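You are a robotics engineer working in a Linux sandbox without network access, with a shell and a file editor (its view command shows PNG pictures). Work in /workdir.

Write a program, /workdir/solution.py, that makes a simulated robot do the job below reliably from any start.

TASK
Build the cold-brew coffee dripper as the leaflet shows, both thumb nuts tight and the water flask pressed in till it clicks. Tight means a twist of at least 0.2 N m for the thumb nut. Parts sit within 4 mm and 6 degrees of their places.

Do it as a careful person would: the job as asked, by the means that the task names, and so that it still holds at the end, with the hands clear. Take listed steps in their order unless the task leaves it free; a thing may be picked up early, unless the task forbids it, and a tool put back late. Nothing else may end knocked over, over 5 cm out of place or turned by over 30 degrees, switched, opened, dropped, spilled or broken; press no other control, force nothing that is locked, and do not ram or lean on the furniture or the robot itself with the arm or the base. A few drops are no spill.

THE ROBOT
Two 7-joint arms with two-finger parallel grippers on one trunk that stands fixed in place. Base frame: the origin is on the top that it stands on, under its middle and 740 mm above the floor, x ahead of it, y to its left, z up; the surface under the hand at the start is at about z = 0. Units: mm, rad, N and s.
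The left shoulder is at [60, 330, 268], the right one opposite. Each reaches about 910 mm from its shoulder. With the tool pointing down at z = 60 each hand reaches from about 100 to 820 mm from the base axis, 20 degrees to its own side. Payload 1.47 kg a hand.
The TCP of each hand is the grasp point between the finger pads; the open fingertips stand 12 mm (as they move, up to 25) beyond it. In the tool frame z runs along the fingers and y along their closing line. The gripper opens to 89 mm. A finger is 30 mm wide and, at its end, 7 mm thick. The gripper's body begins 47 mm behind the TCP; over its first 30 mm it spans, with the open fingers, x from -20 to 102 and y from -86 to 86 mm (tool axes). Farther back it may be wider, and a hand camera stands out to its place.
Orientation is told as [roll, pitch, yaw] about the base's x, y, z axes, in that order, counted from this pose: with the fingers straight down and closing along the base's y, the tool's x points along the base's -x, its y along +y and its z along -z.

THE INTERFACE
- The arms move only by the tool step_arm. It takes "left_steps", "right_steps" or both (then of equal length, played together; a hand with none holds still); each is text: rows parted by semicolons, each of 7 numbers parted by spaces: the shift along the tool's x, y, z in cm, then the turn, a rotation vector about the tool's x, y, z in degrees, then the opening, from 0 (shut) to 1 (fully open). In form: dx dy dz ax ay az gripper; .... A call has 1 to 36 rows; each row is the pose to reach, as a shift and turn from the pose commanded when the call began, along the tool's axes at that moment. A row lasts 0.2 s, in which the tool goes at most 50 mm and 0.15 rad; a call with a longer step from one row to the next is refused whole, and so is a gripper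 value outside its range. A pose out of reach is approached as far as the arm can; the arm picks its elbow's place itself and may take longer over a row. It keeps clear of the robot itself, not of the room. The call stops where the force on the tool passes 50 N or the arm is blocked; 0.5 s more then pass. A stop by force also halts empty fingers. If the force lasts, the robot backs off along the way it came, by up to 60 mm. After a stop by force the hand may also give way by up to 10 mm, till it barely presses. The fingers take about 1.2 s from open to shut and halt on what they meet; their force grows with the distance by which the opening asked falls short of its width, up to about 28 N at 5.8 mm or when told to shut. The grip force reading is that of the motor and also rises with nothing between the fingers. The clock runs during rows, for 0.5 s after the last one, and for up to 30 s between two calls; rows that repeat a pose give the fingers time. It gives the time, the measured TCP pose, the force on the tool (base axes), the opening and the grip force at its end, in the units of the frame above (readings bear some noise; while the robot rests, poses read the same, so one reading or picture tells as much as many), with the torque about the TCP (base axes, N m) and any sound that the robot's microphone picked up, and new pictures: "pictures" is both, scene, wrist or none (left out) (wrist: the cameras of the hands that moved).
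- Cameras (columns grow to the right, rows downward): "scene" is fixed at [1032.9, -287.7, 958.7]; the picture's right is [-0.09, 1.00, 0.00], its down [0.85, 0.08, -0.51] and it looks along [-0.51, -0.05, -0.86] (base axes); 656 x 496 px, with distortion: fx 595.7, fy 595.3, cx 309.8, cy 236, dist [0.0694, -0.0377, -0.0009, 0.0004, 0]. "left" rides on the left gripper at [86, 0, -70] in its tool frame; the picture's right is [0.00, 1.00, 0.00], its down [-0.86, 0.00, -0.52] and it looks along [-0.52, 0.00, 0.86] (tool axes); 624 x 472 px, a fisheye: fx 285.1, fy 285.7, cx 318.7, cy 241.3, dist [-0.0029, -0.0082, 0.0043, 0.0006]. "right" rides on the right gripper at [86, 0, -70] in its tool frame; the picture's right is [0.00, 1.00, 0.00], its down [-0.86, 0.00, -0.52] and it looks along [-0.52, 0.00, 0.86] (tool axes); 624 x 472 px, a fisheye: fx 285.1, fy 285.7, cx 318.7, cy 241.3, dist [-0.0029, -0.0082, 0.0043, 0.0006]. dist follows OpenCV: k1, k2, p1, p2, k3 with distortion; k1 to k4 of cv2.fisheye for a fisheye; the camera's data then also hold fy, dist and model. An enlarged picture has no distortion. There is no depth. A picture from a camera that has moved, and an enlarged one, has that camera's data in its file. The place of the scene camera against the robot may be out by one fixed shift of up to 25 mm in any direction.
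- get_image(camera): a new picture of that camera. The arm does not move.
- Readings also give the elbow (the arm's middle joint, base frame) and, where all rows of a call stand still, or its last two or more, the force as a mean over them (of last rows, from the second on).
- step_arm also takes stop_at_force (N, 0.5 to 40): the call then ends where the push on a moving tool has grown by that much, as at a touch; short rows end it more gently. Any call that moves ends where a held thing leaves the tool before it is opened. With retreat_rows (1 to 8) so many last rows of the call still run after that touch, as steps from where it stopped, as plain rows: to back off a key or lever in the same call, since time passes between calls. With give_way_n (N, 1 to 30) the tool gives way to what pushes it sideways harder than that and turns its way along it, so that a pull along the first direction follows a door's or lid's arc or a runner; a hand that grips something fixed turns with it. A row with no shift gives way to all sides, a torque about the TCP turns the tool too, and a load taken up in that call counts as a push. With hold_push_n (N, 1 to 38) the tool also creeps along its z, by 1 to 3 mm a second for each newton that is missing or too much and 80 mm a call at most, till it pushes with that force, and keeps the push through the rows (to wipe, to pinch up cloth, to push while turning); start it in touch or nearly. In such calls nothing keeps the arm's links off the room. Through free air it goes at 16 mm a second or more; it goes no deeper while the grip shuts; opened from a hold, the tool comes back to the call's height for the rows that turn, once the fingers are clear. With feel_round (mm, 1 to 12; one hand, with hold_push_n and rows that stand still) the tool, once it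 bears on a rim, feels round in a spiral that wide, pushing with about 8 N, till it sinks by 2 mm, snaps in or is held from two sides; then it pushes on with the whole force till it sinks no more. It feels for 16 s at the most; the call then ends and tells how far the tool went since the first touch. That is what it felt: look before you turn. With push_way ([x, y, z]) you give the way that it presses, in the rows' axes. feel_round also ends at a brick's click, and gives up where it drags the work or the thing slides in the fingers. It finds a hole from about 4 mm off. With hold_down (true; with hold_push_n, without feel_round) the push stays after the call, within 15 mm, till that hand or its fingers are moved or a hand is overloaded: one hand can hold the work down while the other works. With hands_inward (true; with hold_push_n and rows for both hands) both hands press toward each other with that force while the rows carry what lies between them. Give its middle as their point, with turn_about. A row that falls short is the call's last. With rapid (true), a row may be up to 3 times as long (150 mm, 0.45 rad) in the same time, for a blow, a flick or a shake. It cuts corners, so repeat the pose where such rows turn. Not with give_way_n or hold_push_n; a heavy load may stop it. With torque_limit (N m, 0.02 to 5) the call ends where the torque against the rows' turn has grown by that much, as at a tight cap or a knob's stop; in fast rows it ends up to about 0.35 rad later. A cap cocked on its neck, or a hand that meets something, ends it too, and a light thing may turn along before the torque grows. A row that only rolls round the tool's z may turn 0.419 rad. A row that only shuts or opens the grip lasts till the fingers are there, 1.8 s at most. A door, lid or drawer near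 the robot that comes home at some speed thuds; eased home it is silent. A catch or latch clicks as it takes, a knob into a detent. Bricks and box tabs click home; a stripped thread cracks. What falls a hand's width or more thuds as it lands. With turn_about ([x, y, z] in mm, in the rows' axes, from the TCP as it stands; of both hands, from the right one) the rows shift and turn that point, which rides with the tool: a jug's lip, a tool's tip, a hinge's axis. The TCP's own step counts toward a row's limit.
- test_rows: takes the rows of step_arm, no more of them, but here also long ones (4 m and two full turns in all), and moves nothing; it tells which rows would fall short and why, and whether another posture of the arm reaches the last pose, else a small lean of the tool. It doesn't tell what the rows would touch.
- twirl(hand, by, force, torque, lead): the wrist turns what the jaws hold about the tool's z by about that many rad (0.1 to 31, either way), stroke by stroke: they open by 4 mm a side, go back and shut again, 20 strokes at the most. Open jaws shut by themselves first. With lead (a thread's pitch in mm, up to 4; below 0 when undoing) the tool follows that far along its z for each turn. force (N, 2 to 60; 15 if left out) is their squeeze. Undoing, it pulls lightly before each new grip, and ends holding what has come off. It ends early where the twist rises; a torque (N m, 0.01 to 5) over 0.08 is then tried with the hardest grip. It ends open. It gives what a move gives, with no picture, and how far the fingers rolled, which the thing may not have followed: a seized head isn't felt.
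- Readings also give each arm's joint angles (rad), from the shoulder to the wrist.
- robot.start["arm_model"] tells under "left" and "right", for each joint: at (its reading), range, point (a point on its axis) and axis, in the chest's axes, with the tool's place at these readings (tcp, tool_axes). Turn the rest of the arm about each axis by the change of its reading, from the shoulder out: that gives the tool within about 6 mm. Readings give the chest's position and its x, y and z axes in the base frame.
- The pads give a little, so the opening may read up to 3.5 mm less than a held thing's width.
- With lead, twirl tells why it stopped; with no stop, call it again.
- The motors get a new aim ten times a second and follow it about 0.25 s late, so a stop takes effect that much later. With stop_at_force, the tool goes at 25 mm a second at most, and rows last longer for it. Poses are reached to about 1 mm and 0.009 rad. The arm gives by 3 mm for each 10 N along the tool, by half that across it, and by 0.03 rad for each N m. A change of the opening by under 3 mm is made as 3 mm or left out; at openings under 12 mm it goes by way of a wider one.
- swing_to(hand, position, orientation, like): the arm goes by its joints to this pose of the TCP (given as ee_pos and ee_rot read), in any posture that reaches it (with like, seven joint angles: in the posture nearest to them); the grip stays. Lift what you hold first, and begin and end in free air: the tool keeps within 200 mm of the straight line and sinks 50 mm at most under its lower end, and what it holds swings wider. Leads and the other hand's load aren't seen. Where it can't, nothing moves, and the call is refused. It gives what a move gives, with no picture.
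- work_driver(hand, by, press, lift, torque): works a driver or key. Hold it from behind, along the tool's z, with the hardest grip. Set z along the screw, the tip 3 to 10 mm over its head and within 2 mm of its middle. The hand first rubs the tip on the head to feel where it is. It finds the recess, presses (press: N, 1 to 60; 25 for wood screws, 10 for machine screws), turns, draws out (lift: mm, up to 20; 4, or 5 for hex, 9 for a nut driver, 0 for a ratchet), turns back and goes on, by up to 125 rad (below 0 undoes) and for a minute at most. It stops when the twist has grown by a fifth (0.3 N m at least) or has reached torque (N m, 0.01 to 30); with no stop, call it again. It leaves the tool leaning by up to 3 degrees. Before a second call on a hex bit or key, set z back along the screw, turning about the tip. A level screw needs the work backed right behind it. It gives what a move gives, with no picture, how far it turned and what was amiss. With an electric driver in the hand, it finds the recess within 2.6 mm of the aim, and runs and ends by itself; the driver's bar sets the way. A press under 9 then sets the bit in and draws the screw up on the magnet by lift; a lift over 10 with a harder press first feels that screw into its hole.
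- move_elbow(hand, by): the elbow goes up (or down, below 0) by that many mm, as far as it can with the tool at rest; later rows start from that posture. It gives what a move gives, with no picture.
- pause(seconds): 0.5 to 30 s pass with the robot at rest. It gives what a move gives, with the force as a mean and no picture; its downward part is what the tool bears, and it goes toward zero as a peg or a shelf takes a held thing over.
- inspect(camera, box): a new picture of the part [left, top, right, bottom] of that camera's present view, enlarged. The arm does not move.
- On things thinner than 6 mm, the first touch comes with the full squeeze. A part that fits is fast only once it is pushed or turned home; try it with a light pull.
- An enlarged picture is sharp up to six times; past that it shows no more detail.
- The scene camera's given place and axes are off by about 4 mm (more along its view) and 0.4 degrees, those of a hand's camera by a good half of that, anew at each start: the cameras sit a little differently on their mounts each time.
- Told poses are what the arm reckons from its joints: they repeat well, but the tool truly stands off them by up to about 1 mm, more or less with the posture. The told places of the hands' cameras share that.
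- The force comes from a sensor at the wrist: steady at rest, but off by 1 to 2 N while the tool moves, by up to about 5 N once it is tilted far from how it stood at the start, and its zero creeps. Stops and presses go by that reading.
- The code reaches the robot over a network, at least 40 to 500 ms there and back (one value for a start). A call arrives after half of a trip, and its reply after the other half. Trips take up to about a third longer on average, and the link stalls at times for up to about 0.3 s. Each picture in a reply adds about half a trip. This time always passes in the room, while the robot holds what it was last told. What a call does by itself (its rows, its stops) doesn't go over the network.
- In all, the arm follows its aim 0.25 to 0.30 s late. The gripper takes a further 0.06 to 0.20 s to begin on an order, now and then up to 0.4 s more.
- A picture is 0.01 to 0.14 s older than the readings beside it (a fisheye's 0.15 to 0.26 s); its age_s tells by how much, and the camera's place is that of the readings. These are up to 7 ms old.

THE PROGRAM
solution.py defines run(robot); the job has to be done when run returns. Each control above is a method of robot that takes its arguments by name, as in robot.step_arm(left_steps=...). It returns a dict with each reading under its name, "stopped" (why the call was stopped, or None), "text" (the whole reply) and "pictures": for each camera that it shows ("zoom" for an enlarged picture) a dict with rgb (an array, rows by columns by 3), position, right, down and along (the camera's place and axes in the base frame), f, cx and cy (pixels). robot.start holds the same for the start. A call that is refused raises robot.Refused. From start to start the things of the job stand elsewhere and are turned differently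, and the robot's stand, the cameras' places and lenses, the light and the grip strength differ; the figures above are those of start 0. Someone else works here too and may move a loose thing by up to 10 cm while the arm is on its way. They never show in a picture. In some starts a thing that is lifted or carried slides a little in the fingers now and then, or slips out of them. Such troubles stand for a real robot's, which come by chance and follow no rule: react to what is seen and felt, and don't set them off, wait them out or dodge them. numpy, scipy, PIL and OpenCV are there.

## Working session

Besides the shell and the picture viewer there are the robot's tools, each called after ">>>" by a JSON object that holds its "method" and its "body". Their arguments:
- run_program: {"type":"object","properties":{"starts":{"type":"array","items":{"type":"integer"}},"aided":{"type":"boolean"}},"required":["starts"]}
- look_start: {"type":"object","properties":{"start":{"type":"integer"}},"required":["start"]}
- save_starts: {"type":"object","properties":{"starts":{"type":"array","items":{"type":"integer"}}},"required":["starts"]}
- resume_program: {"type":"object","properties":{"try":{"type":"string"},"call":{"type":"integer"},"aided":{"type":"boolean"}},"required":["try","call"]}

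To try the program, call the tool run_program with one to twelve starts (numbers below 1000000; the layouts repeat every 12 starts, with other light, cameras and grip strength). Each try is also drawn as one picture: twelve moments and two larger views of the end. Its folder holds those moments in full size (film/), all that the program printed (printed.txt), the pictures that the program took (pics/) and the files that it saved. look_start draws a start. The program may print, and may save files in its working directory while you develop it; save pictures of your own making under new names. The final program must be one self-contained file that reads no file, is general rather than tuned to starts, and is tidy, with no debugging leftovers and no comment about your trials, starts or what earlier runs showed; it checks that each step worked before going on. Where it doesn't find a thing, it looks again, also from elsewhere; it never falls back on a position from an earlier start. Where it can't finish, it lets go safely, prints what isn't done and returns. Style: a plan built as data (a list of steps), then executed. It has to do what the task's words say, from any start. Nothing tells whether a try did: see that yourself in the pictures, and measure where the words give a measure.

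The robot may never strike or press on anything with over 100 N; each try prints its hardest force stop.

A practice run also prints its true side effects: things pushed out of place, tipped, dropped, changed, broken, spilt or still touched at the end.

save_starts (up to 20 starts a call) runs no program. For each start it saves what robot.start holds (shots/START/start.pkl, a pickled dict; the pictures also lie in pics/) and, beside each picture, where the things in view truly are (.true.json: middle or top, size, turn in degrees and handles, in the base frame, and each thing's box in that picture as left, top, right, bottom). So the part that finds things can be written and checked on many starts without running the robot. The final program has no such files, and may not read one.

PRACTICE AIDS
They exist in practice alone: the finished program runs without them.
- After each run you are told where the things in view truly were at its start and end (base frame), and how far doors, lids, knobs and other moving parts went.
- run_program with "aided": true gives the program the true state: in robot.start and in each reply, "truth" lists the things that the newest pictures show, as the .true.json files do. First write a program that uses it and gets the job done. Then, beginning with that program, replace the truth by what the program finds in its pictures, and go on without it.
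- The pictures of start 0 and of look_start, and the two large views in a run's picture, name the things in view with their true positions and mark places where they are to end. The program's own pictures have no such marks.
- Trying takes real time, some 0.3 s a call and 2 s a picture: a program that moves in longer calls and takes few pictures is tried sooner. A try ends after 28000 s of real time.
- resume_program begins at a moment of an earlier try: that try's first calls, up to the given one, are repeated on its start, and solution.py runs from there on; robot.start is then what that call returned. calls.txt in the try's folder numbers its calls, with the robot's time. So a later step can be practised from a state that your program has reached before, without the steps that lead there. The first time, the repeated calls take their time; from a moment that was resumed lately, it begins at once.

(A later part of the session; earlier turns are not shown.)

View /workdir/pics/m.png

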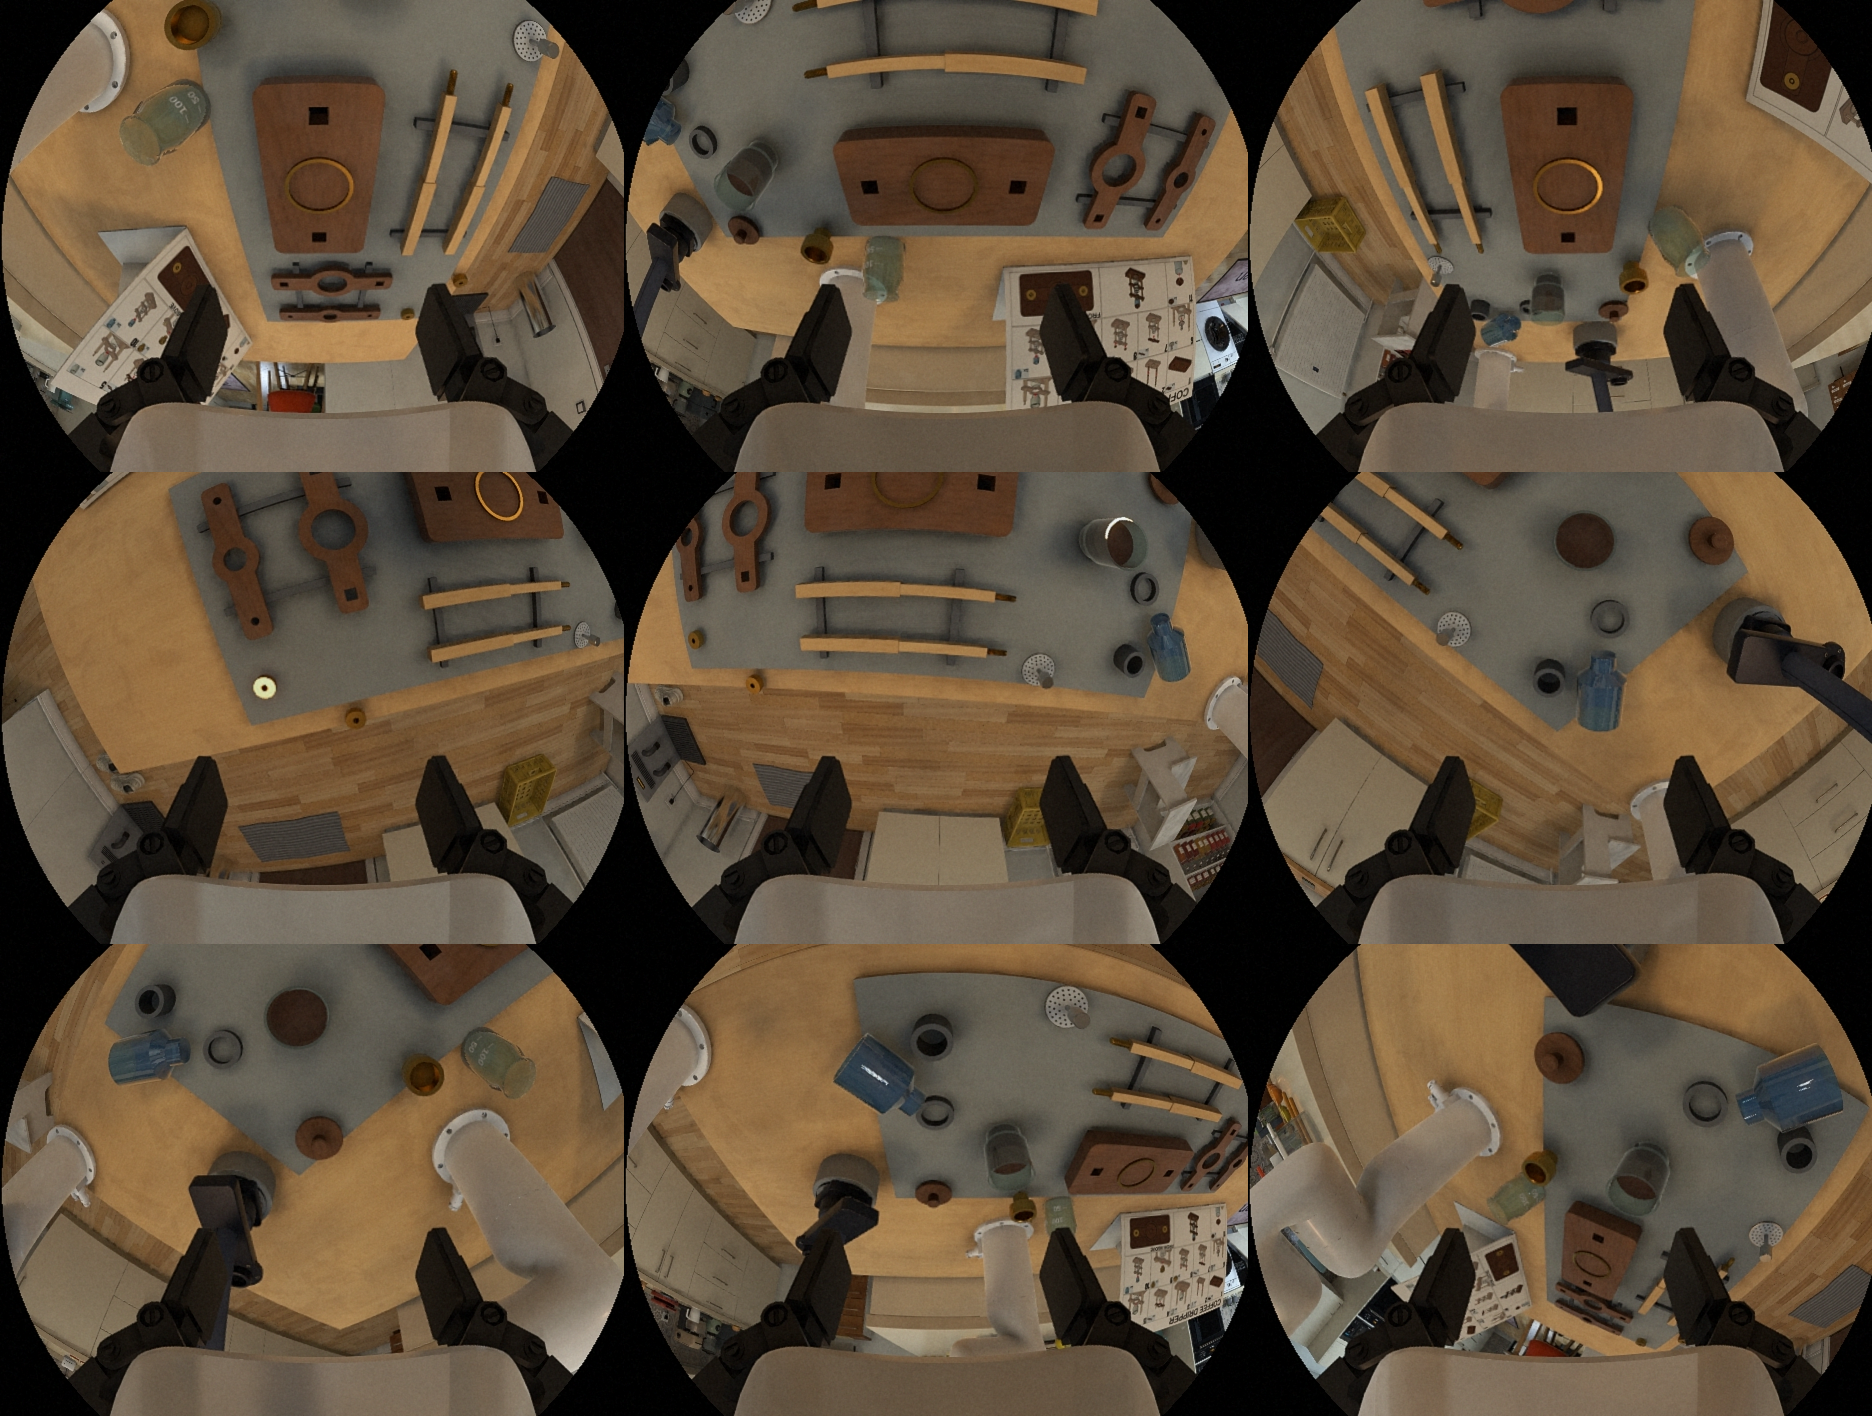

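>>> {"method": "run_program", "body": {"starts": [2,15,4,5,18,7,20,9,22,11], "aided": true}}

```text
start 2: the program ran to its end; ended at 111 s after 97 calls; force stops 0; side effects: none; picture: runs/010_start2/film.png
truly, at the start (base frame, mm): stepped post middle [438.0, -184.0, 27.0], turned 52.0 degrees; stepped post middle [484.0, -138.0, 27.0], turned 52.0 degrees; small carafe middle [83.0, -130.0, 50.0], turned 120.0 degrees; wide shelf middle [509.0, -396.0, 24.0], turned -135.0 degrees; grounds glass middle [203.0, 93.0, 46.0], turned 11.0 degrees; drip sieve middle [456.0, -25.0, 27.0], turned -176.0 degrees; narrow shelf middle [587.0, -474.0, 24.0], turned -135.0 degrees; drip valve middle [356.0, 86.0, 17.0], turned 23.0 degrees; flask lid middle [149.0, -45.0, 26.0], turned 82.0 degrees; thumb nut middle [371.0, -424.0, 19.0], turned -159.0 degrees; thumb nut middle [718.0, -283.0, 8.0], turned -159.0 degrees; water flask middle [178.0, -292.0, 32.0], turned -112.0 degrees; dripper leaflet middle [388.0, -686.0, 133.0], turned 137.0 degrees; dripper plinth middle [354.0, -269.0, 30.0], turned 135.0 degrees; dripper parts board middle [396.0, -226.0, 20.0], turned 135.0 degrees
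truly, at the end (base frame, mm): stepped post middle [438.0, -184.0, 27.0], turned 52.0 degrees; stepped post middle [484.0, -138.0, 27.0], turned 52.0 degrees; small carafe middle [83.0, -130.0, 50.0], turned 120.0 degrees; wide shelf middle [509.0, -396.0, 24.0], turned -135.0 degrees; grounds glass middle [203.0, 93.0, 46.0], turned 11.0 degrees; drip sieve middle [456.0, -25.0, 27.0], turned -176.0 degrees; narrow shelf middle [587.0, -474.0, 24.0], turned -135.0 degrees; drip valve middle [356.0, 86.0, 17.0], turned 23.0 degrees; flask lid middle [149.0, -45.0, 26.0], turned 82.0 degrees; thumb nut middle [371.0, -424.0, 19.0], turned -159.0 degrees; thumb nut middle [718.0, -283.0, 8.0], turned -159.0 degrees; water flask middle [178.0, -292.0, 32.0], turned -112.0 degrees; dripper plinth middle [354.0, -269.0, 30.0], turned 135.0 degrees; dripper parts board middle [396.0, -226.0, 20.0], turned 135.0 degrees; filter jug middle [-10.0, -915.0, 235.0], turned -135.0 degrees; dripper leaflet middle [388.0, -686.0, 133.0], turned 137.0 degrees
right [ 354. -269.   31.] [ 377. -268.  235.] 0.02 0.55 2.4
right [ 354. -269.   31.] [ 308. -315.  225.] 0.03 0.99 2.9
right [ 354. -269.   31.] [ 308. -223.  225.] 0.03 3.86 6.2
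right [ 354. -269.   31.] [ 400. -223.  226.] 0.03 1.34 3.3
right [ 354. -269.   31.] [ 400. -315.  226.] 0.02 1.04 3.0
right [ 636. -339.   20.] [ 633. -342.  263.] 0.06 1.96 4.0
right [453. -99.  20.] [ 436. -118.  262.] 0.01 0.7 3.4
right [240.  29.  20.] [240.   2. 262.] 0.02 0.47 2.3
right [  99. -113.   20.] [ 147. -114.  259.] 0.02 1.59 3.6
right [191. -21.  20.] [267.  55. 239.] 0.01 1.08 3.8
right [ 141. -155.   20.] [161. -30. 227.] 0.14 1.52 3.7
left [ 354. -269.   31.] [ 346. -261.  237.] 0.04 1.62 5.3
left [ 354. -269.   31.] [ 354. -188.  219.] 0.06 5.07 8.2
left [ 354. -269.   31.] [ 326. -253.  233.] 0.05 4.86 8.3
left [ 354. -269.   31.] [ 411. -212.  219.] 0.01 4.1 6.4

start 15: the program ran to its end; ended at 153 s after 97 calls; force stops 0; side effects: none; picture: runs/010_start15/film.png
truly, at the start (base frame, mm): stepped post middle [438.0, -184.0, 27.0], turned 53.0 degrees; stepped post middle [484.0, -138.0, 27.0], turned 53.0 degrees; small carafe middle [165.0, -144.0, 50.0], turned -52.0 degrees; wide shelf middle [509.0, -396.0, 24.0], turned -135.0 degrees; grounds glass middle [334.0, -28.0, 46.0], turned 79.0 degrees; drip sieve middle [403.0, 32.0, 26.0], turned 128.0 degrees; narrow shelf middle [587.0, -474.0, 24.0], turned -135.0 degrees; drip valve middle [91.0, -181.0, 23.0], turned -117.0 degrees; flask lid middle [185.0, 123.0, 20.0], turned -166.0 degrees; thumb nut middle [704.0, -268.0, 8.0], turned 178.0 degrees; thumb nut middle [516.0, -89.0, 11.0], turned 130.0 degrees; water flask middle [208.0, -67.0, 40.0], turned 134.0 degrees; dripper leaflet middle [376.0, -657.0, 133.0], turned 135.0 degrees; dripper parts board middle [396.0, -226.0, 20.0], turned 135.0 degrees; dripper plinth middle [354.0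, -269.0, 30.0], turned 135.0 degrees
truly, at the end (base frame, mm): stepped post middle [438.0, -184.0, 27.0], turned 53.0 degrees; stepped post middle [484.0, -138.0, 27.0], turned 53.0 degrees; small carafe middle [165.0, -144.0, 50.0], turned -52.0 degrees; wide shelf middle [509.0, -396.0, 24.0], turned -135.0 degrees; grounds glass middle [334.0, -28.0, 46.0], turned 79.0 degrees; drip sieve middle [403.0, 32.0, 26.0], turned 128.0 degrees; narrow shelf middle [587.0, -474.0, 24.0], turned -135.0 degrees; drip valve middle [91.0, -181.0, 23.0], turned -117.0 degrees; flask lid middle [185.0, 123.0, 20.0], turned -166.0 degrees; thumb nut middle [704.0, -268.0, 8.0], turned 178.0 degrees; thumb nut middle [516.0, -89.0, 11.0], turned 130.0 degrees; water flask middle [208.0, -67.0, 40.0], turned 134.0 degrees; dripper plinth middle [354.0, -269.0, 30.0], turned 135.0 degrees; dripper parts board middle [396.0, -226.0, 20.0], turned 135.0 degrees; filter jug middle [-10.0, -915.0, 235.0], turned -135.0 degrees; dripper leaflet middle [376.0, -657.0, 133.0], turned 135.0 degrees
right [ 354. -269.   31.] [ 379. -267.  234.] 0.02 0.62 3.5
right [ 354. -269.   31.] [ 307. -312.  225.] 0.02 0.99 3.7
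right [ 354. -269.   31.] [ 310. -223.  226.] 0.02 3.86 6.8
right [ 354. -269.   31.] [ 400. -226.  226.] 0.02 1.34 4.2
right [ 354. -269.   31.] [ 398. -315.  226.] 0.04 1.04 3.7
right [ 636. -339.   20.] [ 633. -340.  264.] 0.03 1.97 4.8
right [453. -99.  20.] [ 435. -116.  262.] 0.01 0.69 3.5
right [240.  29.  20.] [240.   4. 262.] 0.03 0.49 3.9
right [  99. -113.   20.] [ 145. -114.  259.] 0.02 1.59 5.2
right [191. -21.  20.] [267.  53. 239.] 0.02 1.06 3.9
right [ 141. -155.   20.] [163. -29. 227.] 0.02 1.44 4.2
left [ 354. -269.   31.] [ 346. -259.  236.] 0.04 1.62 6.6
left [ 354. -269.   31.] [ 354. -188.  220.] 0.03 5.07 9.1
left [ 354. -269.   31.] [ 327. -253.  234.] 0.06 4.88 9.6
left [ 354. -269.   31.] [ 412. -213.  220.] 0.03 4.06 7.2

start 4: the program ran to its end; ended at 114 s after 97 calls; force stops 0; side effects: none; picture: runs/010_start4/film.png
truly, at the start (base frame, mm): stepped post middle [438.0, -184.0, 27.0], turned 57.0 degrees; stepped post middle [484.0, -138.0, 27.0], turned 57.0 degrees; small carafe middle [116.0, -227.0, 44.0], turned -127.0 degrees; wide shelf middle [509.0, -396.0, 24.0], turned -135.0 degrees; grounds glass middle [274.0, -109.0, 46.0], turned -136.0 degrees; drip sieve middle [368.0, 2.0, 31.0], turned -92.0 degrees; narrow shelf middle [587.0, -474.0, 24.0], turned -135.0 degrees; drip valve middle [177.0, 117.0, 23.0], turned 128.0 degrees; flask lid middle [113.0, -85.0, 26.0], turned 135.0 degrees; thumb nut middle [708.0, -371.0, 19.0], turned -97.0 degrees; thumb nut middle [714.0, -457.0, 8.0], turned 50.0 degrees; water flask middle [197.0, -146.0, 40.0], turned -146.0 degrees; dripper parts board middle [396.0, -226.0, 20.0], turned 135.0 degrees; dripper plinth middle [354.0, -269.0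, 30.0], turned 135.0 degrees; dripper leaflet middle [404.0, -712.0, 133.0], turned 123.0 degrees
truly, at the end (base frame, mm): stepped post middle [438.0, -184.0, 27.0], turned 57.0 degrees; stepped post middle [484.0, -138.0, 27.0], turned 57.0 degrees; small carafe middle [116.0, -227.0, 44.0], turned -127.0 degrees; wide shelf middle [509.0, -396.0, 24.0], turned -135.0 degrees; grounds glass middle [274.0, -109.0, 46.0], turned -136.0 degrees; drip sieve middle [368.0, 2.0, 31.0], turned -92.0 degrees; narrow shelf middle [587.0, -474.0, 24.0], turned -135.0 degrees; drip valve middle [177.0, 117.0, 23.0], turned 128.0 degrees; flask lid middle [113.0, -85.0, 26.0], turned 135.0 degrees; thumb nut middle [708.0, -371.0, 19.0], turned -97.0 degrees; thumb nut middle [714.0, -457.0, 8.0], turned 50.0 degrees; water flask middle [197.0, -146.0, 40.0], turned -146.0 degrees; dripper plinth middle [354.0, -269.0, 30.0], turned 135.0 degrees; dripper parts board middle [396.0, -226.0, 20.0], turned 135.0 degrees; water filter funnel middle [-28.0, -933.0, 339.0], turned -135.0 degrees; filter jug middle [-10.0, -915.0, 235.0], turned -135.0 degrees
right [ 354. -269.   31.] [ 379. -268.  234.] 0.02 0.7 2.6
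right [ 354. -269.   31.] [ 308. -312.  226.] 0.03 0.99 3.3
right [ 354. -269.   31.] [ 311. -223.  226.] 0.02 3.86 6.1
right [ 354. -269.   31.] [ 400. -225.  226.] 0.03 1.34 3.3
right [ 354. -269.   31.] [ 398. -314.  225.] 0.05 1.04 3.0
right [ 636. -339.   20.] [ 634. -339.  263.] 0.03 1.97 4.1
right [453. -99.  20.] [ 436. -117.  262.] 0.03 0.7 3.4
right [240.  29.  20.] [238.   4. 262.] 0.03 0.46 2.4
right [  99. -113.   20.] [ 144. -114.  259.] 0.01 1.59 4.4
right [191. -21.  20.] [266.  53. 239.] 0.12 1.06 3.2
right [ 141. -155.   20.] [163. -29. 227.] 0.08 1.46 3.4
left [ 354. -269.   31.] [ 345. -259.  236.] 0.03 1.61 5.4
left [ 354. -269.   31.] [ 355. -189.  219.] 0.01 5.07 8.3
left [ 354. -269.   31.] [ 328. -252.  234.] 0.09 4.88 9.1
left [ 354. -269.   31.] [ 412. -213.  220.] 0.04 4.05 7.2

start 5: the program ran to its end; ended at 120 s after 97 calls; force stops 0; side effects: none; picture: runs/010_start5/film.png
truly, at the start (base frame, mm): stepped post middle [438.0, -184.0, 27.0], turned 48.0 degrees; stepped post middle [484.0, -138.0, 27.0], turned 48.0 degrees; small carafe middle [190.0, -343.0, 28.0], turned -36.0 degrees; wide shelf middle [509.0, -396.0, 24.0], turned -135.0 degrees; grounds glass middle [284.0, -91.0, 46.0], turned 23.0 degrees; drip sieve middle [160.0, 96.0, 25.0], turned -120.0 degrees; narrow shelf middle [587.0, -474.0, 24.0], turned -135.0 degrees; drip valve middle [204.0, 48.0, 28.0], turned 110.0 degrees; flask lid middle [88.0, -186.0, 21.0], turned -43.0 degrees; thumb nut middle [474.0, -68.0, 19.0], turned 70.0 degrees; thumb nut middle [343.0, -407.0, 19.0], turned -152.0 degrees; water flask middle [134.0, 13.0, 40.0], turned 144.0 degrees; dripper leaflet middle [354.0, -698.0, 133.0], turned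 121.0 degrees; dripper plinth middle [354.0, -269.0, 30.0], turned 135.0 degrees; dripper parts board middle [396.0, -226.0, 20.0], turned 135.0 degrees
truly, at the end (base frame, mm): stepped post middle [438.0, -184.0, 27.0], turned 48.0 degrees; stepped post middle [484.0, -138.0, 27.0], turned 48.0 degrees; small carafe middle [190.0, -343.0, 28.0], turned -36.0 degrees; wide shelf middle [509.0, -396.0, 24.0], turned -135.0 degrees; grounds glass middle [284.0, -91.0, 46.0], turned 23.0 degrees; drip sieve middle [160.0, 96.0, 25.0], turned -120.0 degrees; narrow shelf middle [587.0, -474.0, 24.0], turned -135.0 degrees; drip valve middle [204.0, 48.0, 28.0], turned 110.0 degrees; flask lid middle [88.0, -186.0, 21.0], turned -43.0 degrees; thumb nut middle [474.0, -68.0, 19.0], turned 70.0 degrees; thumb nut middle [343.0, -407.0, 19.0], turned -152.0 degrees; water flask middle [134.0, 13.0, 40.0], turned 144.0 degrees; dripper plinth middle [354.0, -269.0, 30.0], turned 135.0 degrees; dripper parts board middle [396.0, -226.0, 20.0], turned 135.0 degrees; filter jug middle [-10.0, -915.0, 235.0], turned -135.0 degrees; dripper leaflet middle [354.0, -698.0, 133.0], turned 121.0 degrees
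right [ 354. -269.   31.] [ 380. -271.  235.] 0.02 0.44 3.2
right [ 354. -269.   31.] [ 310. -315.  226.] 0.03 0.99 3.1
right [ 354. -269.   31.] [ 309. -225.  226.] 0.03 3.86 7.0
right [ 354. -269.   31.] [ 398. -224.  226.] 0.01 1.34 3.4
right [ 354. -269.   31.] [ 399. -313.  226.] 0.04 1.04 3.2
right [ 636. -339.   20.] [ 635. -341.  264.] 0.0 1.97 4.2
right [453. -99.  20.] [ 438. -118.  262.] 0.0 0.7 2.9
right [240.  29.  20.] [240.   4. 262.] 0.02 0.47 2.6
right [  99. -113.   20.] [ 144. -112.  259.] 0.01 1.59 4.0
right [191. -21.  20.] [265.  55. 240.] 0.01 1.08 3.2
right [ 141. -155.   20.] [162. -31. 228.] 0.12 1.56 3.8
left [ 354. -269.   31.] [ 345. -262.  235.] 0.04 1.63 5.7
left [ 354. -269.   31.] [ 353. -189.  220.] 0.02 5.06 8.4
left [ 354. -269.   31.] [ 328. -254.  234.] 0.09 4.87 8.6
left [ 354. -269.   31.] [ 410. -212.  220.] 0.04 4.06 6.5

start 18: the program ran to its end; ended at 139 s after 97 calls; force stops 0; side effects: none; picture: runs/010_start18/film.png
truly, at the start (base frame, mm): stepped post middle [438.0, -184.0, 27.0], turned 48.0 degrees; stepped post middle [484.0, -138.0, 27.0], turned 48.0 degrees; small carafe middle [365.0, -20.0, 50.0], turned 44.0 degrees; wide shelf middle [509.0, -396.0, 24.0], turned -135.0 degrees; grounds glass middle [246.0, -96.0, 46.0], turned -102.0 degrees; drip sieve middle [211.0, 93.0, 31.0], turned -66.0 degrees; narrow shelf middle [587.0, -474.0, 24.0], turned -135.0 degrees; drip valve middle [120.0, -72.0, 34.0], turned -10.0 degrees; flask lid middle [71.0, -160.0, 22.0], turned -39.0 degrees; thumb nut middle [646.0, -245.0, 19.0], turned -39.0 degrees; thumb nut middle [712.0, -287.0, 12.0], turned 155.0 degrees; water flask middle [167.0, -241.0, 40.0], turned -116.0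 degrees; dripper parts board middle [396.0, -226.0, 20.0], turned 135.0 degrees; dripper plinth middle [354.0, -269.0, 30.0], turned 135.0 degrees; dripper leaflet middle [440.0, -704.0, 133.0], turned 137.0 degrees
truly, at the end (base frame, mm): stepped post middle [438.0, -184.0, 27.0], turned 48.0 degrees; stepped post middle [484.0, -138.0, 27.0], turned 48.0 degrees; small carafe middle [365.0, -20.0, 50.0], turned 44.0 degrees; wide shelf middle [509.0, -396.0, 24.0], turned -135.0 degrees; grounds glass middle [246.0, -96.0, 46.0], turned -102.0 degrees; drip sieve middle [211.0, 93.0, 31.0], turned -66.0 degrees; narrow shelf middle [587.0, -474.0, 24.0], turned -135.0 degrees; drip valve middle [120.0, -72.0, 34.0], turned -10.0 degrees; flask lid middle [71.0, -160.0, 22.0], turned -39.0 degrees; thumb nut middle [646.0, -245.0, 19.0], turned -39.0 degrees; thumb nut middle [712.0, -287.0, 12.0], turned 155.0 degrees; water flask middle [167.0, -241.0, 40.0], turned -116.0 degrees; dripper plinth middle [354.0, -269.0, 30.0], turned 135.0 degrees; dripper parts board middle [396.0, -226.0, 20.0], turned 135.0 degrees; filter jug middle [-10.0, -915.0, 235.0], turned -135.0 degrees
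right [ 354. -269.   31.] [ 381. -268.  234.] 0.02 0.61 3.0
right [ 354. -269.   31.] [ 310. -312.  226.] 0.02 0.99 3.5
right [ 354. -269.   31.] [ 310. -225.  226.] 0.02 3.86 6.6
right [ 354. -269.   31.] [ 398. -226.  227.] 0.03 1.34 4.0
right [ 354. -269.   31.] [ 398. -313.  226.] 0.03 1.04 3.5
right [ 636. -339.   20.] [ 635. -340.  263.] 0.02 1.97 4.5
right [453. -99.  20.] [ 438. -116.  262.] 0.01 0.7 4.0
right [240.  29.  20.] [240.   6. 263.] 0.03 0.48 3.0
right [  99. -113.   20.] [ 143. -113.  259.] 0.01 1.59 4.9
right [191. -21.  20.] [265.  53. 240.] 0.12 1.05 3.6
right [ 141. -155.   20.] [164. -30. 228.] 0.1 1.45 4.0
left [ 354. -269.   31.] [ 348. -260.  236.] 0.03 1.62 6.2
left [ 354. -269.   31.] [ 355. -189.  220.] 0.01 5.07 8.8
left [ 354. -269.   31.] [ 328. -254.  234.] 0.06 4.88 9.3
left [ 354. -269.   31.] [ 412. -213.  220.] 0.03 4.06 7.0

start 7: the program ran to its end; ended at 125 s after 97 calls; force stops 0; side effects: none; picture: runs/010_start7/film.png
truly, at the start (base frame, mm): stepped post middle [438.0, -184.0, 27.0], turned 50.0 degrees; stepped post middle [484.0, -138.0, 27.0], turned 50.0 degrees; small carafe middle [208.0, -191.0, 50.0], turned 4.0 degrees; wide shelf middle [509.0, -396.0, 24.0], turned -135.0 degrees; grounds glass middle [262.0, -49.0, 46.0], turned 153.0 degrees; drip sieve middle [126.0, -122.0, 31.0], turned -61.0 degrees; narrow shelf middle [587.0, -474.0, 24.0], turned -135.0 degrees; drip valve middle [173.0, 101.0, 23.0], turned -108.0 degrees; flask lid middle [98.0, -206.0, 17.0], turned 50.0 degrees; thumb nut middle [586.0, -156.0, 8.0], turned -168.0 degrees; thumb nut middle [627.0, -201.0, 11.0], turned 152.0 degrees; water flask middle [123.0, 7.0, 40.0], turned -89.0 degrees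; dripper leaflet middle [392.0, -665.0, 133.0], turned 137.0 degrees; dripper plinth middle [354.0, -269.0, 30.0], turned 135.0 degrees; dripper parts board middle [396.0, -226.0, 20.0], turned 135.0 degrees
truly, at the end (base frame, mm): stepped post middle [438.0, -184.0, 27.0], turned 50.0 degrees; stepped post middle [484.0, -138.0, 27.0], turned 50.0 degrees; small carafe middle [208.0, -191.0, 50.0], turned 4.0 degrees; wide shelf middle [509.0, -396.0, 24.0], turned -135.0 degrees; grounds glass middle [262.0, -49.0, 46.0], turned 153.0 degrees; drip sieve middle [126.0, -122.0, 31.0], turned -61.0 degrees; narrow shelf middle [587.0, -474.0, 24.0], turned -135.0 degrees; drip valve middle [173.0, 101.0, 23.0], turned -108.0 degrees; flask lid middle [98.0, -206.0, 17.0], turned 50.0 degrees; thumb nut middle [586.0, -156.0, 8.0], turned -168.0 degrees; thumb nut middle [627.0, -201.0, 11.0], turned 152.0 degrees; water flask middle [123.0, 7.0, 40.0], turned -89.0 degrees; dripper plinth middle [354.0, -269.0, 30.0], turned 135.0 degrees; dripper parts board middle [396.0, -226.0, 20.0], turned 135.0 degrees; water filter funnel middle [-28.0, -933.0, 339.0], turned -135.0 degrees; filter jug middle [-10.0, -915.0, 235.0], turned -135.0 degrees
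right [ 354. -269.   31.] [ 380. -268.  235.] 0.02 0.46 3.4
right [ 354. -269.   31.] [ 309. -314.  227.] 0.03 0.99 3.2
right [ 354. -269.   31.] [ 310. -225.  227.] 0.02 3.86 7.1
right [ 354. -269.   31.] [ 399. -226.  226.] 0.04 1.35 3.5
right [ 354. -269.   31.] [ 398. -315.  226.] 0.05 1.05 3.2
right [ 636. -339.   20.] [ 634. -339.  263.] 0.02 1.97 4.3
right [453. -99.  20.] [ 436. -116.  262.] 0.0 0.69 3.0
right [240.  29.  20.] [239.   5. 263.] 0.02 0.48 2.6
right [  99. -113.   20.] [ 143. -114.  259.] 0.01 1.59 3.9
right [191. -21.  20.] [266.  53. 240.] 0.01 1.08 3.2
right [ 141. -155.   20.] [164. -30. 228.] 0.1 1.56 3.8
left [ 354. -269.   31.] [ 345. -260.  235.] 0.03 1.62 5.7
left [ 354. -269.   31.] [ 354. -189.  220.] 0.02 5.07 8.5
left [ 354. -269.   31.] [ 328. -253.  234.] 0.07 4.87 8.7
left [ 354. -269.   31.] [ 411. -212.  220.] 0.04 4.05 6.6

start 20: the program ran to its end; ended at 130 s after 97 calls; force stops 0; side effects: none; picture: runs/010_start20/film.png
truly, at the start (base frame, mm): stepped post middle [438.0, -184.0, 27.0], turned 53.0 degrees; stepped post middle [484.0, -138.0, 27.0], turned 53.0 degrees; small carafe middle [178.0, -286.0, 45.0], turned -22.0 degrees; wide shelf middle [509.0, -396.0, 24.0], turned -135.0 degrees; grounds glass middle [234.0, -169.0, 46.0], turned 165.0 degrees; drip sieve middle [130.0, 48.0, 27.0], turned 14.0 degrees; narrow shelf middle [587.0, -474.0, 24.0], turned -135.0 degrees; drip valve middle [83.0, -175.0, 23.0], turned 176.0 degrees; flask lid middle [212.0, 96.0, 26.0], turned 147.0 degrees; thumb nut middle [507.0, -81.0, 11.0], turned 122.0 degrees; thumb nut middle [767.0, -332.0, 8.0], turned 25.0 degrees; water flask middle [250.0, 9.0, 40.0], turned -169.0 degrees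; dripper leaflet middle [368.0, -650.0, 133.0], turned 144.0 degrees; dripper plinth middle [354.0, -269.0, 30.0], turned 135.0 degrees; dripper parts board middle [396.0, -226.0, 20.0], turned 135.0 degrees
truly, at the end (base frame, mm): stepped post middle [438.0, -184.0, 27.0], turned 53.0 degrees; stepped post middle [484.0, -138.0, 27.0], turned 53.0 degrees; small carafe middle [178.0, -286.0, 45.0], turned -22.0 degrees; wide shelf middle [509.0, -396.0, 24.0], turned -135.0 degrees; grounds glass middle [234.0, -169.0, 46.0], turned 165.0 degrees; drip sieve middle [130.0, 48.0, 27.0], turned 14.0 degrees; narrow shelf middle [587.0, -474.0, 24.0], turned -135.0 degrees; drip valve middle [83.0, -175.0, 23.0], turned 176.0 degrees; flask lid middle [212.0, 96.0, 26.0], turned 147.0 degrees; thumb nut middle [507.0, -81.0, 11.0], turned 122.0 degrees; thumb nut middle [767.0, -332.0, 8.0], turned 25.0 degrees; water flask middle [250.0, 9.0, 40.0], turned -169.0 degrees; dripper plinth middle [354.0, -269.0, 30.0], turned 135.0 degrees; dripper parts board middle [396.0, -226.0, 20.0], turned 135.0 degrees; water filter funnel middle [-28.0, -933.0, 339.0], turned -135.0 degrees; filter jug middle [-10.0, -915.0, 235.0], turned -135.0 degrees
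right [ 354. -269.   31.] [ 379. -269.  234.] 0.02 0.46 2.8
right [ 354. -269.   31.] [ 310. -314.  226.] 0.02 0.99 3.2
right [ 354. -269.   31.] [ 309. -225.  226.] 0.02 3.86 6.5
right [ 354. -269.   31.] [ 398. -223.  226.] 0.02 1.34 3.7
right [ 354. -269.   31.] [ 399. -313.  226.] 0.04 1.04 3.4
right [ 636. -339.   20.] [ 635. -342.  263.] 0.01 1.97 4.3
right [453. -99.  20.] [ 438. -118.  263.] 0.0 0.7 3.7
right [240.  29.  20.] [241.   4. 263.] 0.02 0.48 2.7
right [  99. -113.   20.] [ 144. -112.  260.] 0.01 1.59 3.9
right [191. -21.  20.] [265.  54. 240.] 0.07 1.08 4.2
right [ 141. -155.   20.] [163. -31. 228.] 0.04 1.51 3.9
left [ 354. -269.   31.] [ 347. -261.  236.] 0.04 1.63 6.0
left [ 354. -269.   31.] [ 354. -190.  221.] 0.04 5.07 8.6
left [ 354. -269.   31.] [ 328. -254.  234.] 0.09 4.87 8.8
left [ 354. -269.   31.] [ 410. -212.  221.] 0.04 4.06 6.7

start 9: the program ran to its end; ended at 136 s after 97 calls; force stops 0; side effects: none; picture: runs/010_start9/film.png
truly, at the start (base frame, mm): stepped post middle [438.0, -184.0, 27.0], turned 55.0 degrees; stepped post middle [484.0, -138.0, 27.0], turned 55.0 degrees; small carafe middle [137.0, -255.0, 42.0], turned -99.0 degrees; wide shelf middle [509.0, -396.0, 24.0], turned -135.0 degrees; grounds glass middle [157.0, 156.0, 28.0], turned 46.0 degrees; drip sieve middle [340.0, 29.0, 31.0], turned 12.0 degrees; narrow shelf middle [587.0, -474.0, 24.0], turned -135.0 degrees; drip valve middle [255.0, 9.0, 34.0], turned -139.0 degrees; flask lid middle [78.0, -183.0, 20.0], turned -169.0 degrees; thumb nut middle [774.0, -427.0, 8.0], turned 11.0 degrees; thumb nut middle [607.0, -149.0, 8.0], turned 83.0 degrees; water flask middle [306.0, -76.0, 40.0], turned -53.0 degrees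; dripper parts board middle [396.0, -226.0, 20.0], turned 135.0 degrees; dripper plinth middle [354.0, -269.0, 30.0], turned 135.0 degrees
truly, at the end (base frame, mm): stepped post middle [438.0, -184.0, 27.0], turned 55.0 degrees; stepped post middle [484.0, -138.0, 27.0], turned 55.0 degrees; small carafe middle [137.0, -255.0, 42.0], turned -99.0 degrees; wide shelf middle [509.0, -396.0, 24.0], turned -135.0 degrees; grounds glass middle [157.0, 156.0, 28.0], turned 46.0 degrees; drip sieve middle [340.0, 29.0, 31.0], turned 12.0 degrees; narrow shelf middle [587.0, -474.0, 24.0], turned -135.0 degrees; drip valve middle [255.0, 9.0, 34.0], turned -139.0 degrees; flask lid middle [78.0, -183.0, 20.0], turned -169.0 degrees; thumb nut middle [774.0, -427.0, 8.0], turned 11.0 degrees; thumb nut middle [607.0, -149.0, 8.0], turned 83.0 degrees; water flask middle [306.0, -76.0, 40.0], turned -53.0 degrees; dripper plinth middle [354.0, -269.0, 30.0], turned 135.0 degrees; dripper parts board middle [396.0, -226.0, 20.0], turned 135.0 degrees; water filter funnel middle [-28.0, -933.0, 339.0], turned -135.0 degrees; dripper leaflet middle [348.0, -666.0, 133.0], turned 140.0 degrees
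right [ 354. -269.   31.] [ 376. -281.  234.] 0.03 1.14 3.5
right [ 354. -269.   31.] [ 308. -313.  226.] 0.03 4.82 7.6
right [ 354. -269.   31.] [ 310. -224.  226.] 0.03 3.86 6.5
right [ 354. -269.   31.] [ 399. -225.  226.] 0.03 1.34 3.8
right [ 354. -269.   31.] [ 398. -314.  226.] 0.04 1.04 3.4
right [ 636. -339.   20.] [ 634. -340.  264.] 0.02 1.97 4.5
right [453. -99.  20.] [ 437. -116.  262.] 0.02 0.7 3.8
right [240.  29.  20.] [239.   5. 262.] 0.02 0.47 2.7
right [  99. -113.   20.] [ 145. -114.  259.] 0.01 1.58 4.0
right [191. -21.  20.] [267.  53. 239.] 0.1 1.05 3.6
right [ 141. -155.   20.] [164. -30. 228.] 0.07 1.45 3.9
left [ 354. -269.   31.] [ 345. -262.  235.] 0.03 1.61 5.3
left [ 354. -269.   31.] [ 355. -189.  220.] 0.04 5.07 7.9
left [ 354. -269.   31.] [ 328. -252.  233.] 0.03 4.87 8.8
left [ 354. -269.   31.] [ 412. -213.  219.] 0.02 4.08 6.8

start 22: the program ran to its end; ended at 156 s after 98 calls; force stops 0; side effects: none; picture: runs/010_start22/film.png
truly, at the start (base frame, mm): stepped post middle [438.0, -184.0, 27.0], turned 58.0 degrees; stepped post middle [484.0, -138.0, 27.0], turned 58.0 degrees; small carafe middle [210.0, -170.0, 50.0], turned -126.0 degrees; wide shelf middle [509.0, -396.0, 24.0], turned -135.0 degrees; grounds glass middle [331.0, 0.0, 46.0], turned -36.0 degrees; drip sieve middle [172.0, 92.0, 27.0], turned -72.0 degrees; narrow shelf middle [587.0, -474.0, 24.0], turned -135.0 degrees; drip valve middle [330.0, 96.0, 23.0], turned -34.0 degrees; flask lid middle [163.0, -252.0, 22.0], turned 40.0 degrees; thumb nut middle [673.0, -348.0, 19.0], turned -8.0 degrees; thumb nut middle [722.0, -411.0, 19.0], turned 24.0 degrees; water flask middle [117.0, -101.0, 40.0], turned 134.0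 degrees; dripper leaflet middle [343.0, -680.0, 133.0], turned 135.0 degrees; dripper parts board middle [396.0, -226.0, 20.0], turned 135.0 degrees; dripper plinth middle [354.0, -269.0, 30.0], turned 135.0 degrees
truly, at the end (base frame, mm): stepped post middle [438.0, -184.0, 27.0], turned 58.0 degrees; stepped post middle [484.0, -138.0, 27.0], turned 58.0 degrees; small carafe middle [210.0, -170.0, 50.0], turned -126.0 degrees; wide shelf middle [509.0, -396.0, 24.0], turned -135.0 degrees; grounds glass middle [331.0, 0.0, 46.0], turned -36.0 degrees; drip sieve middle [172.0, 92.0, 27.0], turned -72.0 degrees; narrow shelf middle [587.0, -474.0, 24.0], turned -135.0 degrees; drip valve middle [330.0, 96.0, 23.0], turned -34.0 degrees; flask lid middle [163.0, -252.0, 22.0], turned 40.0 degrees; thumb nut middle [673.0, -348.0, 19.0], turned -8.0 degrees; thumb nut middle [722.0, -411.0, 19.0], turned 24.0 degrees; water flask middle [117.0, -101.0, 40.0], turned 134.0 degrees; dripper plinth middle [354.0, -269.0, 30.0], turned 135.0 degrees; dripper parts board middle [396.0, -226.0, 20.0], turned 135.0 degrees; water filter funnel middle [-28.0, -933.0, 339.0], turned -135.0 degrees; dripper leaflet middle [343.0, -680.0, 133.0], turned 135.0 degrees
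right [ 354. -269.   31.] [ 378. -270.  235.] 0.02 0.44 3.3
right [ 354. -269.   31.] [ 309. -315.  225.] 0.03 0.99 3.7
right [ 354. -269.   31.] [ 308. -224.  226.] 0.03 3.86 6.9
right [ 354. -269.   31.] [ 399. -223.  226.] 0.01 1.34 4.2
right [ 354. -269.   31.] [ 400. -314.  225.] 0.05 1.04 3.8
right [ 636. -339.   20.] [ 633. -342.  263.] 0.01 1.97 4.8
right [453. -99.  20.] [ 438. -119.  263.] 0.01 0.71 4.2
right [240.  29.  20.] [242.   3. 263.] 0.02 0.46 3.1
right [  99. -113.   20.] [ 145. -111.  259.] 0.01 1.58 5.1
right [191. -21.  20.] [265.  56. 239.] 0.06 1.07 3.8
right [ 141. -155.   20.] [162. -30. 228.] 0.03 1.51 4.3
left [ 354. -269.   31.] [ 344. -262.  235.] 0.03 1.63 6.4
left [ 354. -269.   31.] [ 353. -188.  220.] 0.01 5.07 9.1
left [ 354. -269.   31.] [ 326. -254.  234.] 0.03 4.89 9.4
left [ 354. -269.   31.] [ 410. -211.  220.] 0.0 4.1 8.4

start 11: the program ran to its end; ended at 122 s after 97 calls; force stops 0; side effects: none; picture: runs/010_start11/film.png
truly, at the start (base frame, mm): stepped post middle [438.0, -184.0, 27.0], turned 56.0 degrees; stepped post middle [484.0, -138.0, 27.0], turned 56.0 degrees; small carafe middle [105.0, -212.0, 45.0], turned 21.0 degrees; wide shelf middle [509.0, -396.0, 24.0], turned -135.0 degrees; grounds glass middle [279.0, -110.0, 46.0], turned -125.0 degrees; drip sieve middle [368.0, 11.0, 31.0], turned 165.0 degrees; narrow shelf middle [587.0, -474.0, 24.0], turned -135.0 degrees; drip valve middle [135.0, 67.0, 17.0], turned 49.0 degrees; flask lid middle [79.0, -106.0, 26.0], turned -17.0 degrees; thumb nut middle [693.0, -492.0, 8.0], turned -125.0 degrees; thumb nut middle [620.0, -567.0, 8.0], turned -145.0 degrees; water flask middle [191.0, -309.0, 32.0], turned -149.0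 degrees; dripper leaflet middle [349.0, -678.0, 133.0], turned 147.0 degrees; dripper plinth middle [354.0, -269.0, 30.0], turned 135.0 degrees; dripper parts board middle [396.0, -226.0, 20.0], turned 135.0 degrees
truly, at the end (base frame, mm): stepped post middle [438.0, -184.0, 27.0], turned 56.0 degrees; stepped post middle [484.0, -138.0, 27.0], turned 56.0 degrees; small carafe middle [105.0, -212.0, 45.0], turned 21.0 degrees; wide shelf middle [509.0, -396.0, 24.0], turned -135.0 degrees; grounds glass middle [279.0, -110.0, 46.0], turned -125.0 degrees; drip sieve middle [368.0, 11.0, 31.0], turned 165.0 degrees; narrow shelf middle [587.0, -474.0, 24.0], turned -135.0 degrees; drip valve middle [135.0, 67.0, 17.0], turned 49.0 degrees; flask lid middle [79.0, -106.0, 26.0], turned -17.0 degrees; thumb nut middle [693.0, -492.0, 8.0], turned -125.0 degrees; thumb nut middle [620.0, -567.0, 8.0], turned -145.0 degrees; water flask middle [191.0, -309.0, 32.0], turned -149.0 degrees; dripper plinth middle [354.0, -269.0, 30.0], turned 135.0 degrees; dripper parts board middle [396.0, -226.0, 20.0], turned 135.0 degrees; water filter funnel middle [-28.0, -933.0, 339.0], turned -135.0 degrees; filter jug middle [-10.0, -915.0, 235.0], turned -135.0 degrees
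right [ 354. -269.   31.] [ 375. -256.  234.] 0.0 0.61 2.8
right [ 354. -269.   31.] [ 309. -313.  226.] 0.02 0.57 2.6
right [ 354. -269.   31.] [ 310. -224.  226.] 0.02 3.86 6.4
right [ 354. -269.   31.] [ 399. -225.  226.] 0.02 1.35 3.6
right [ 354. -269.   31.] [ 398. -314.  226.] 0.04 1.05 3.2
right [ 636. -339.   20.] [ 634. -340.  263.] 0.03 1.97 4.3
right [453. -99.  20.] [ 436. -116.  262.] 0.03 0.7 2.8
right [240.  29.  20.] [239.   5. 262.] 0.02 0.46 2.7
right [  99. -113.   20.] [ 144. -113.  259.] 0.01 1.6 3.8
right [191. -21.  20.] [266.  54. 239.] 0.06 1.08 3.3
right [ 141. -155.   20.] [163. -30. 227.] 0.03 1.51 3.8
left [ 354. -269.   31.] [ 348. -260.  236.] 0.04 1.61 5.7
left [ 354. -269.   31.] [ 355. -189.  220.] 0.06 5.07 8.6
left [ 354. -269.   31.] [ 328. -253.  234.] 0.08 4.86 8.7
left [ 354. -269.   31.] [ 411. -213.  220.] 0.0 4.06 6.6
```

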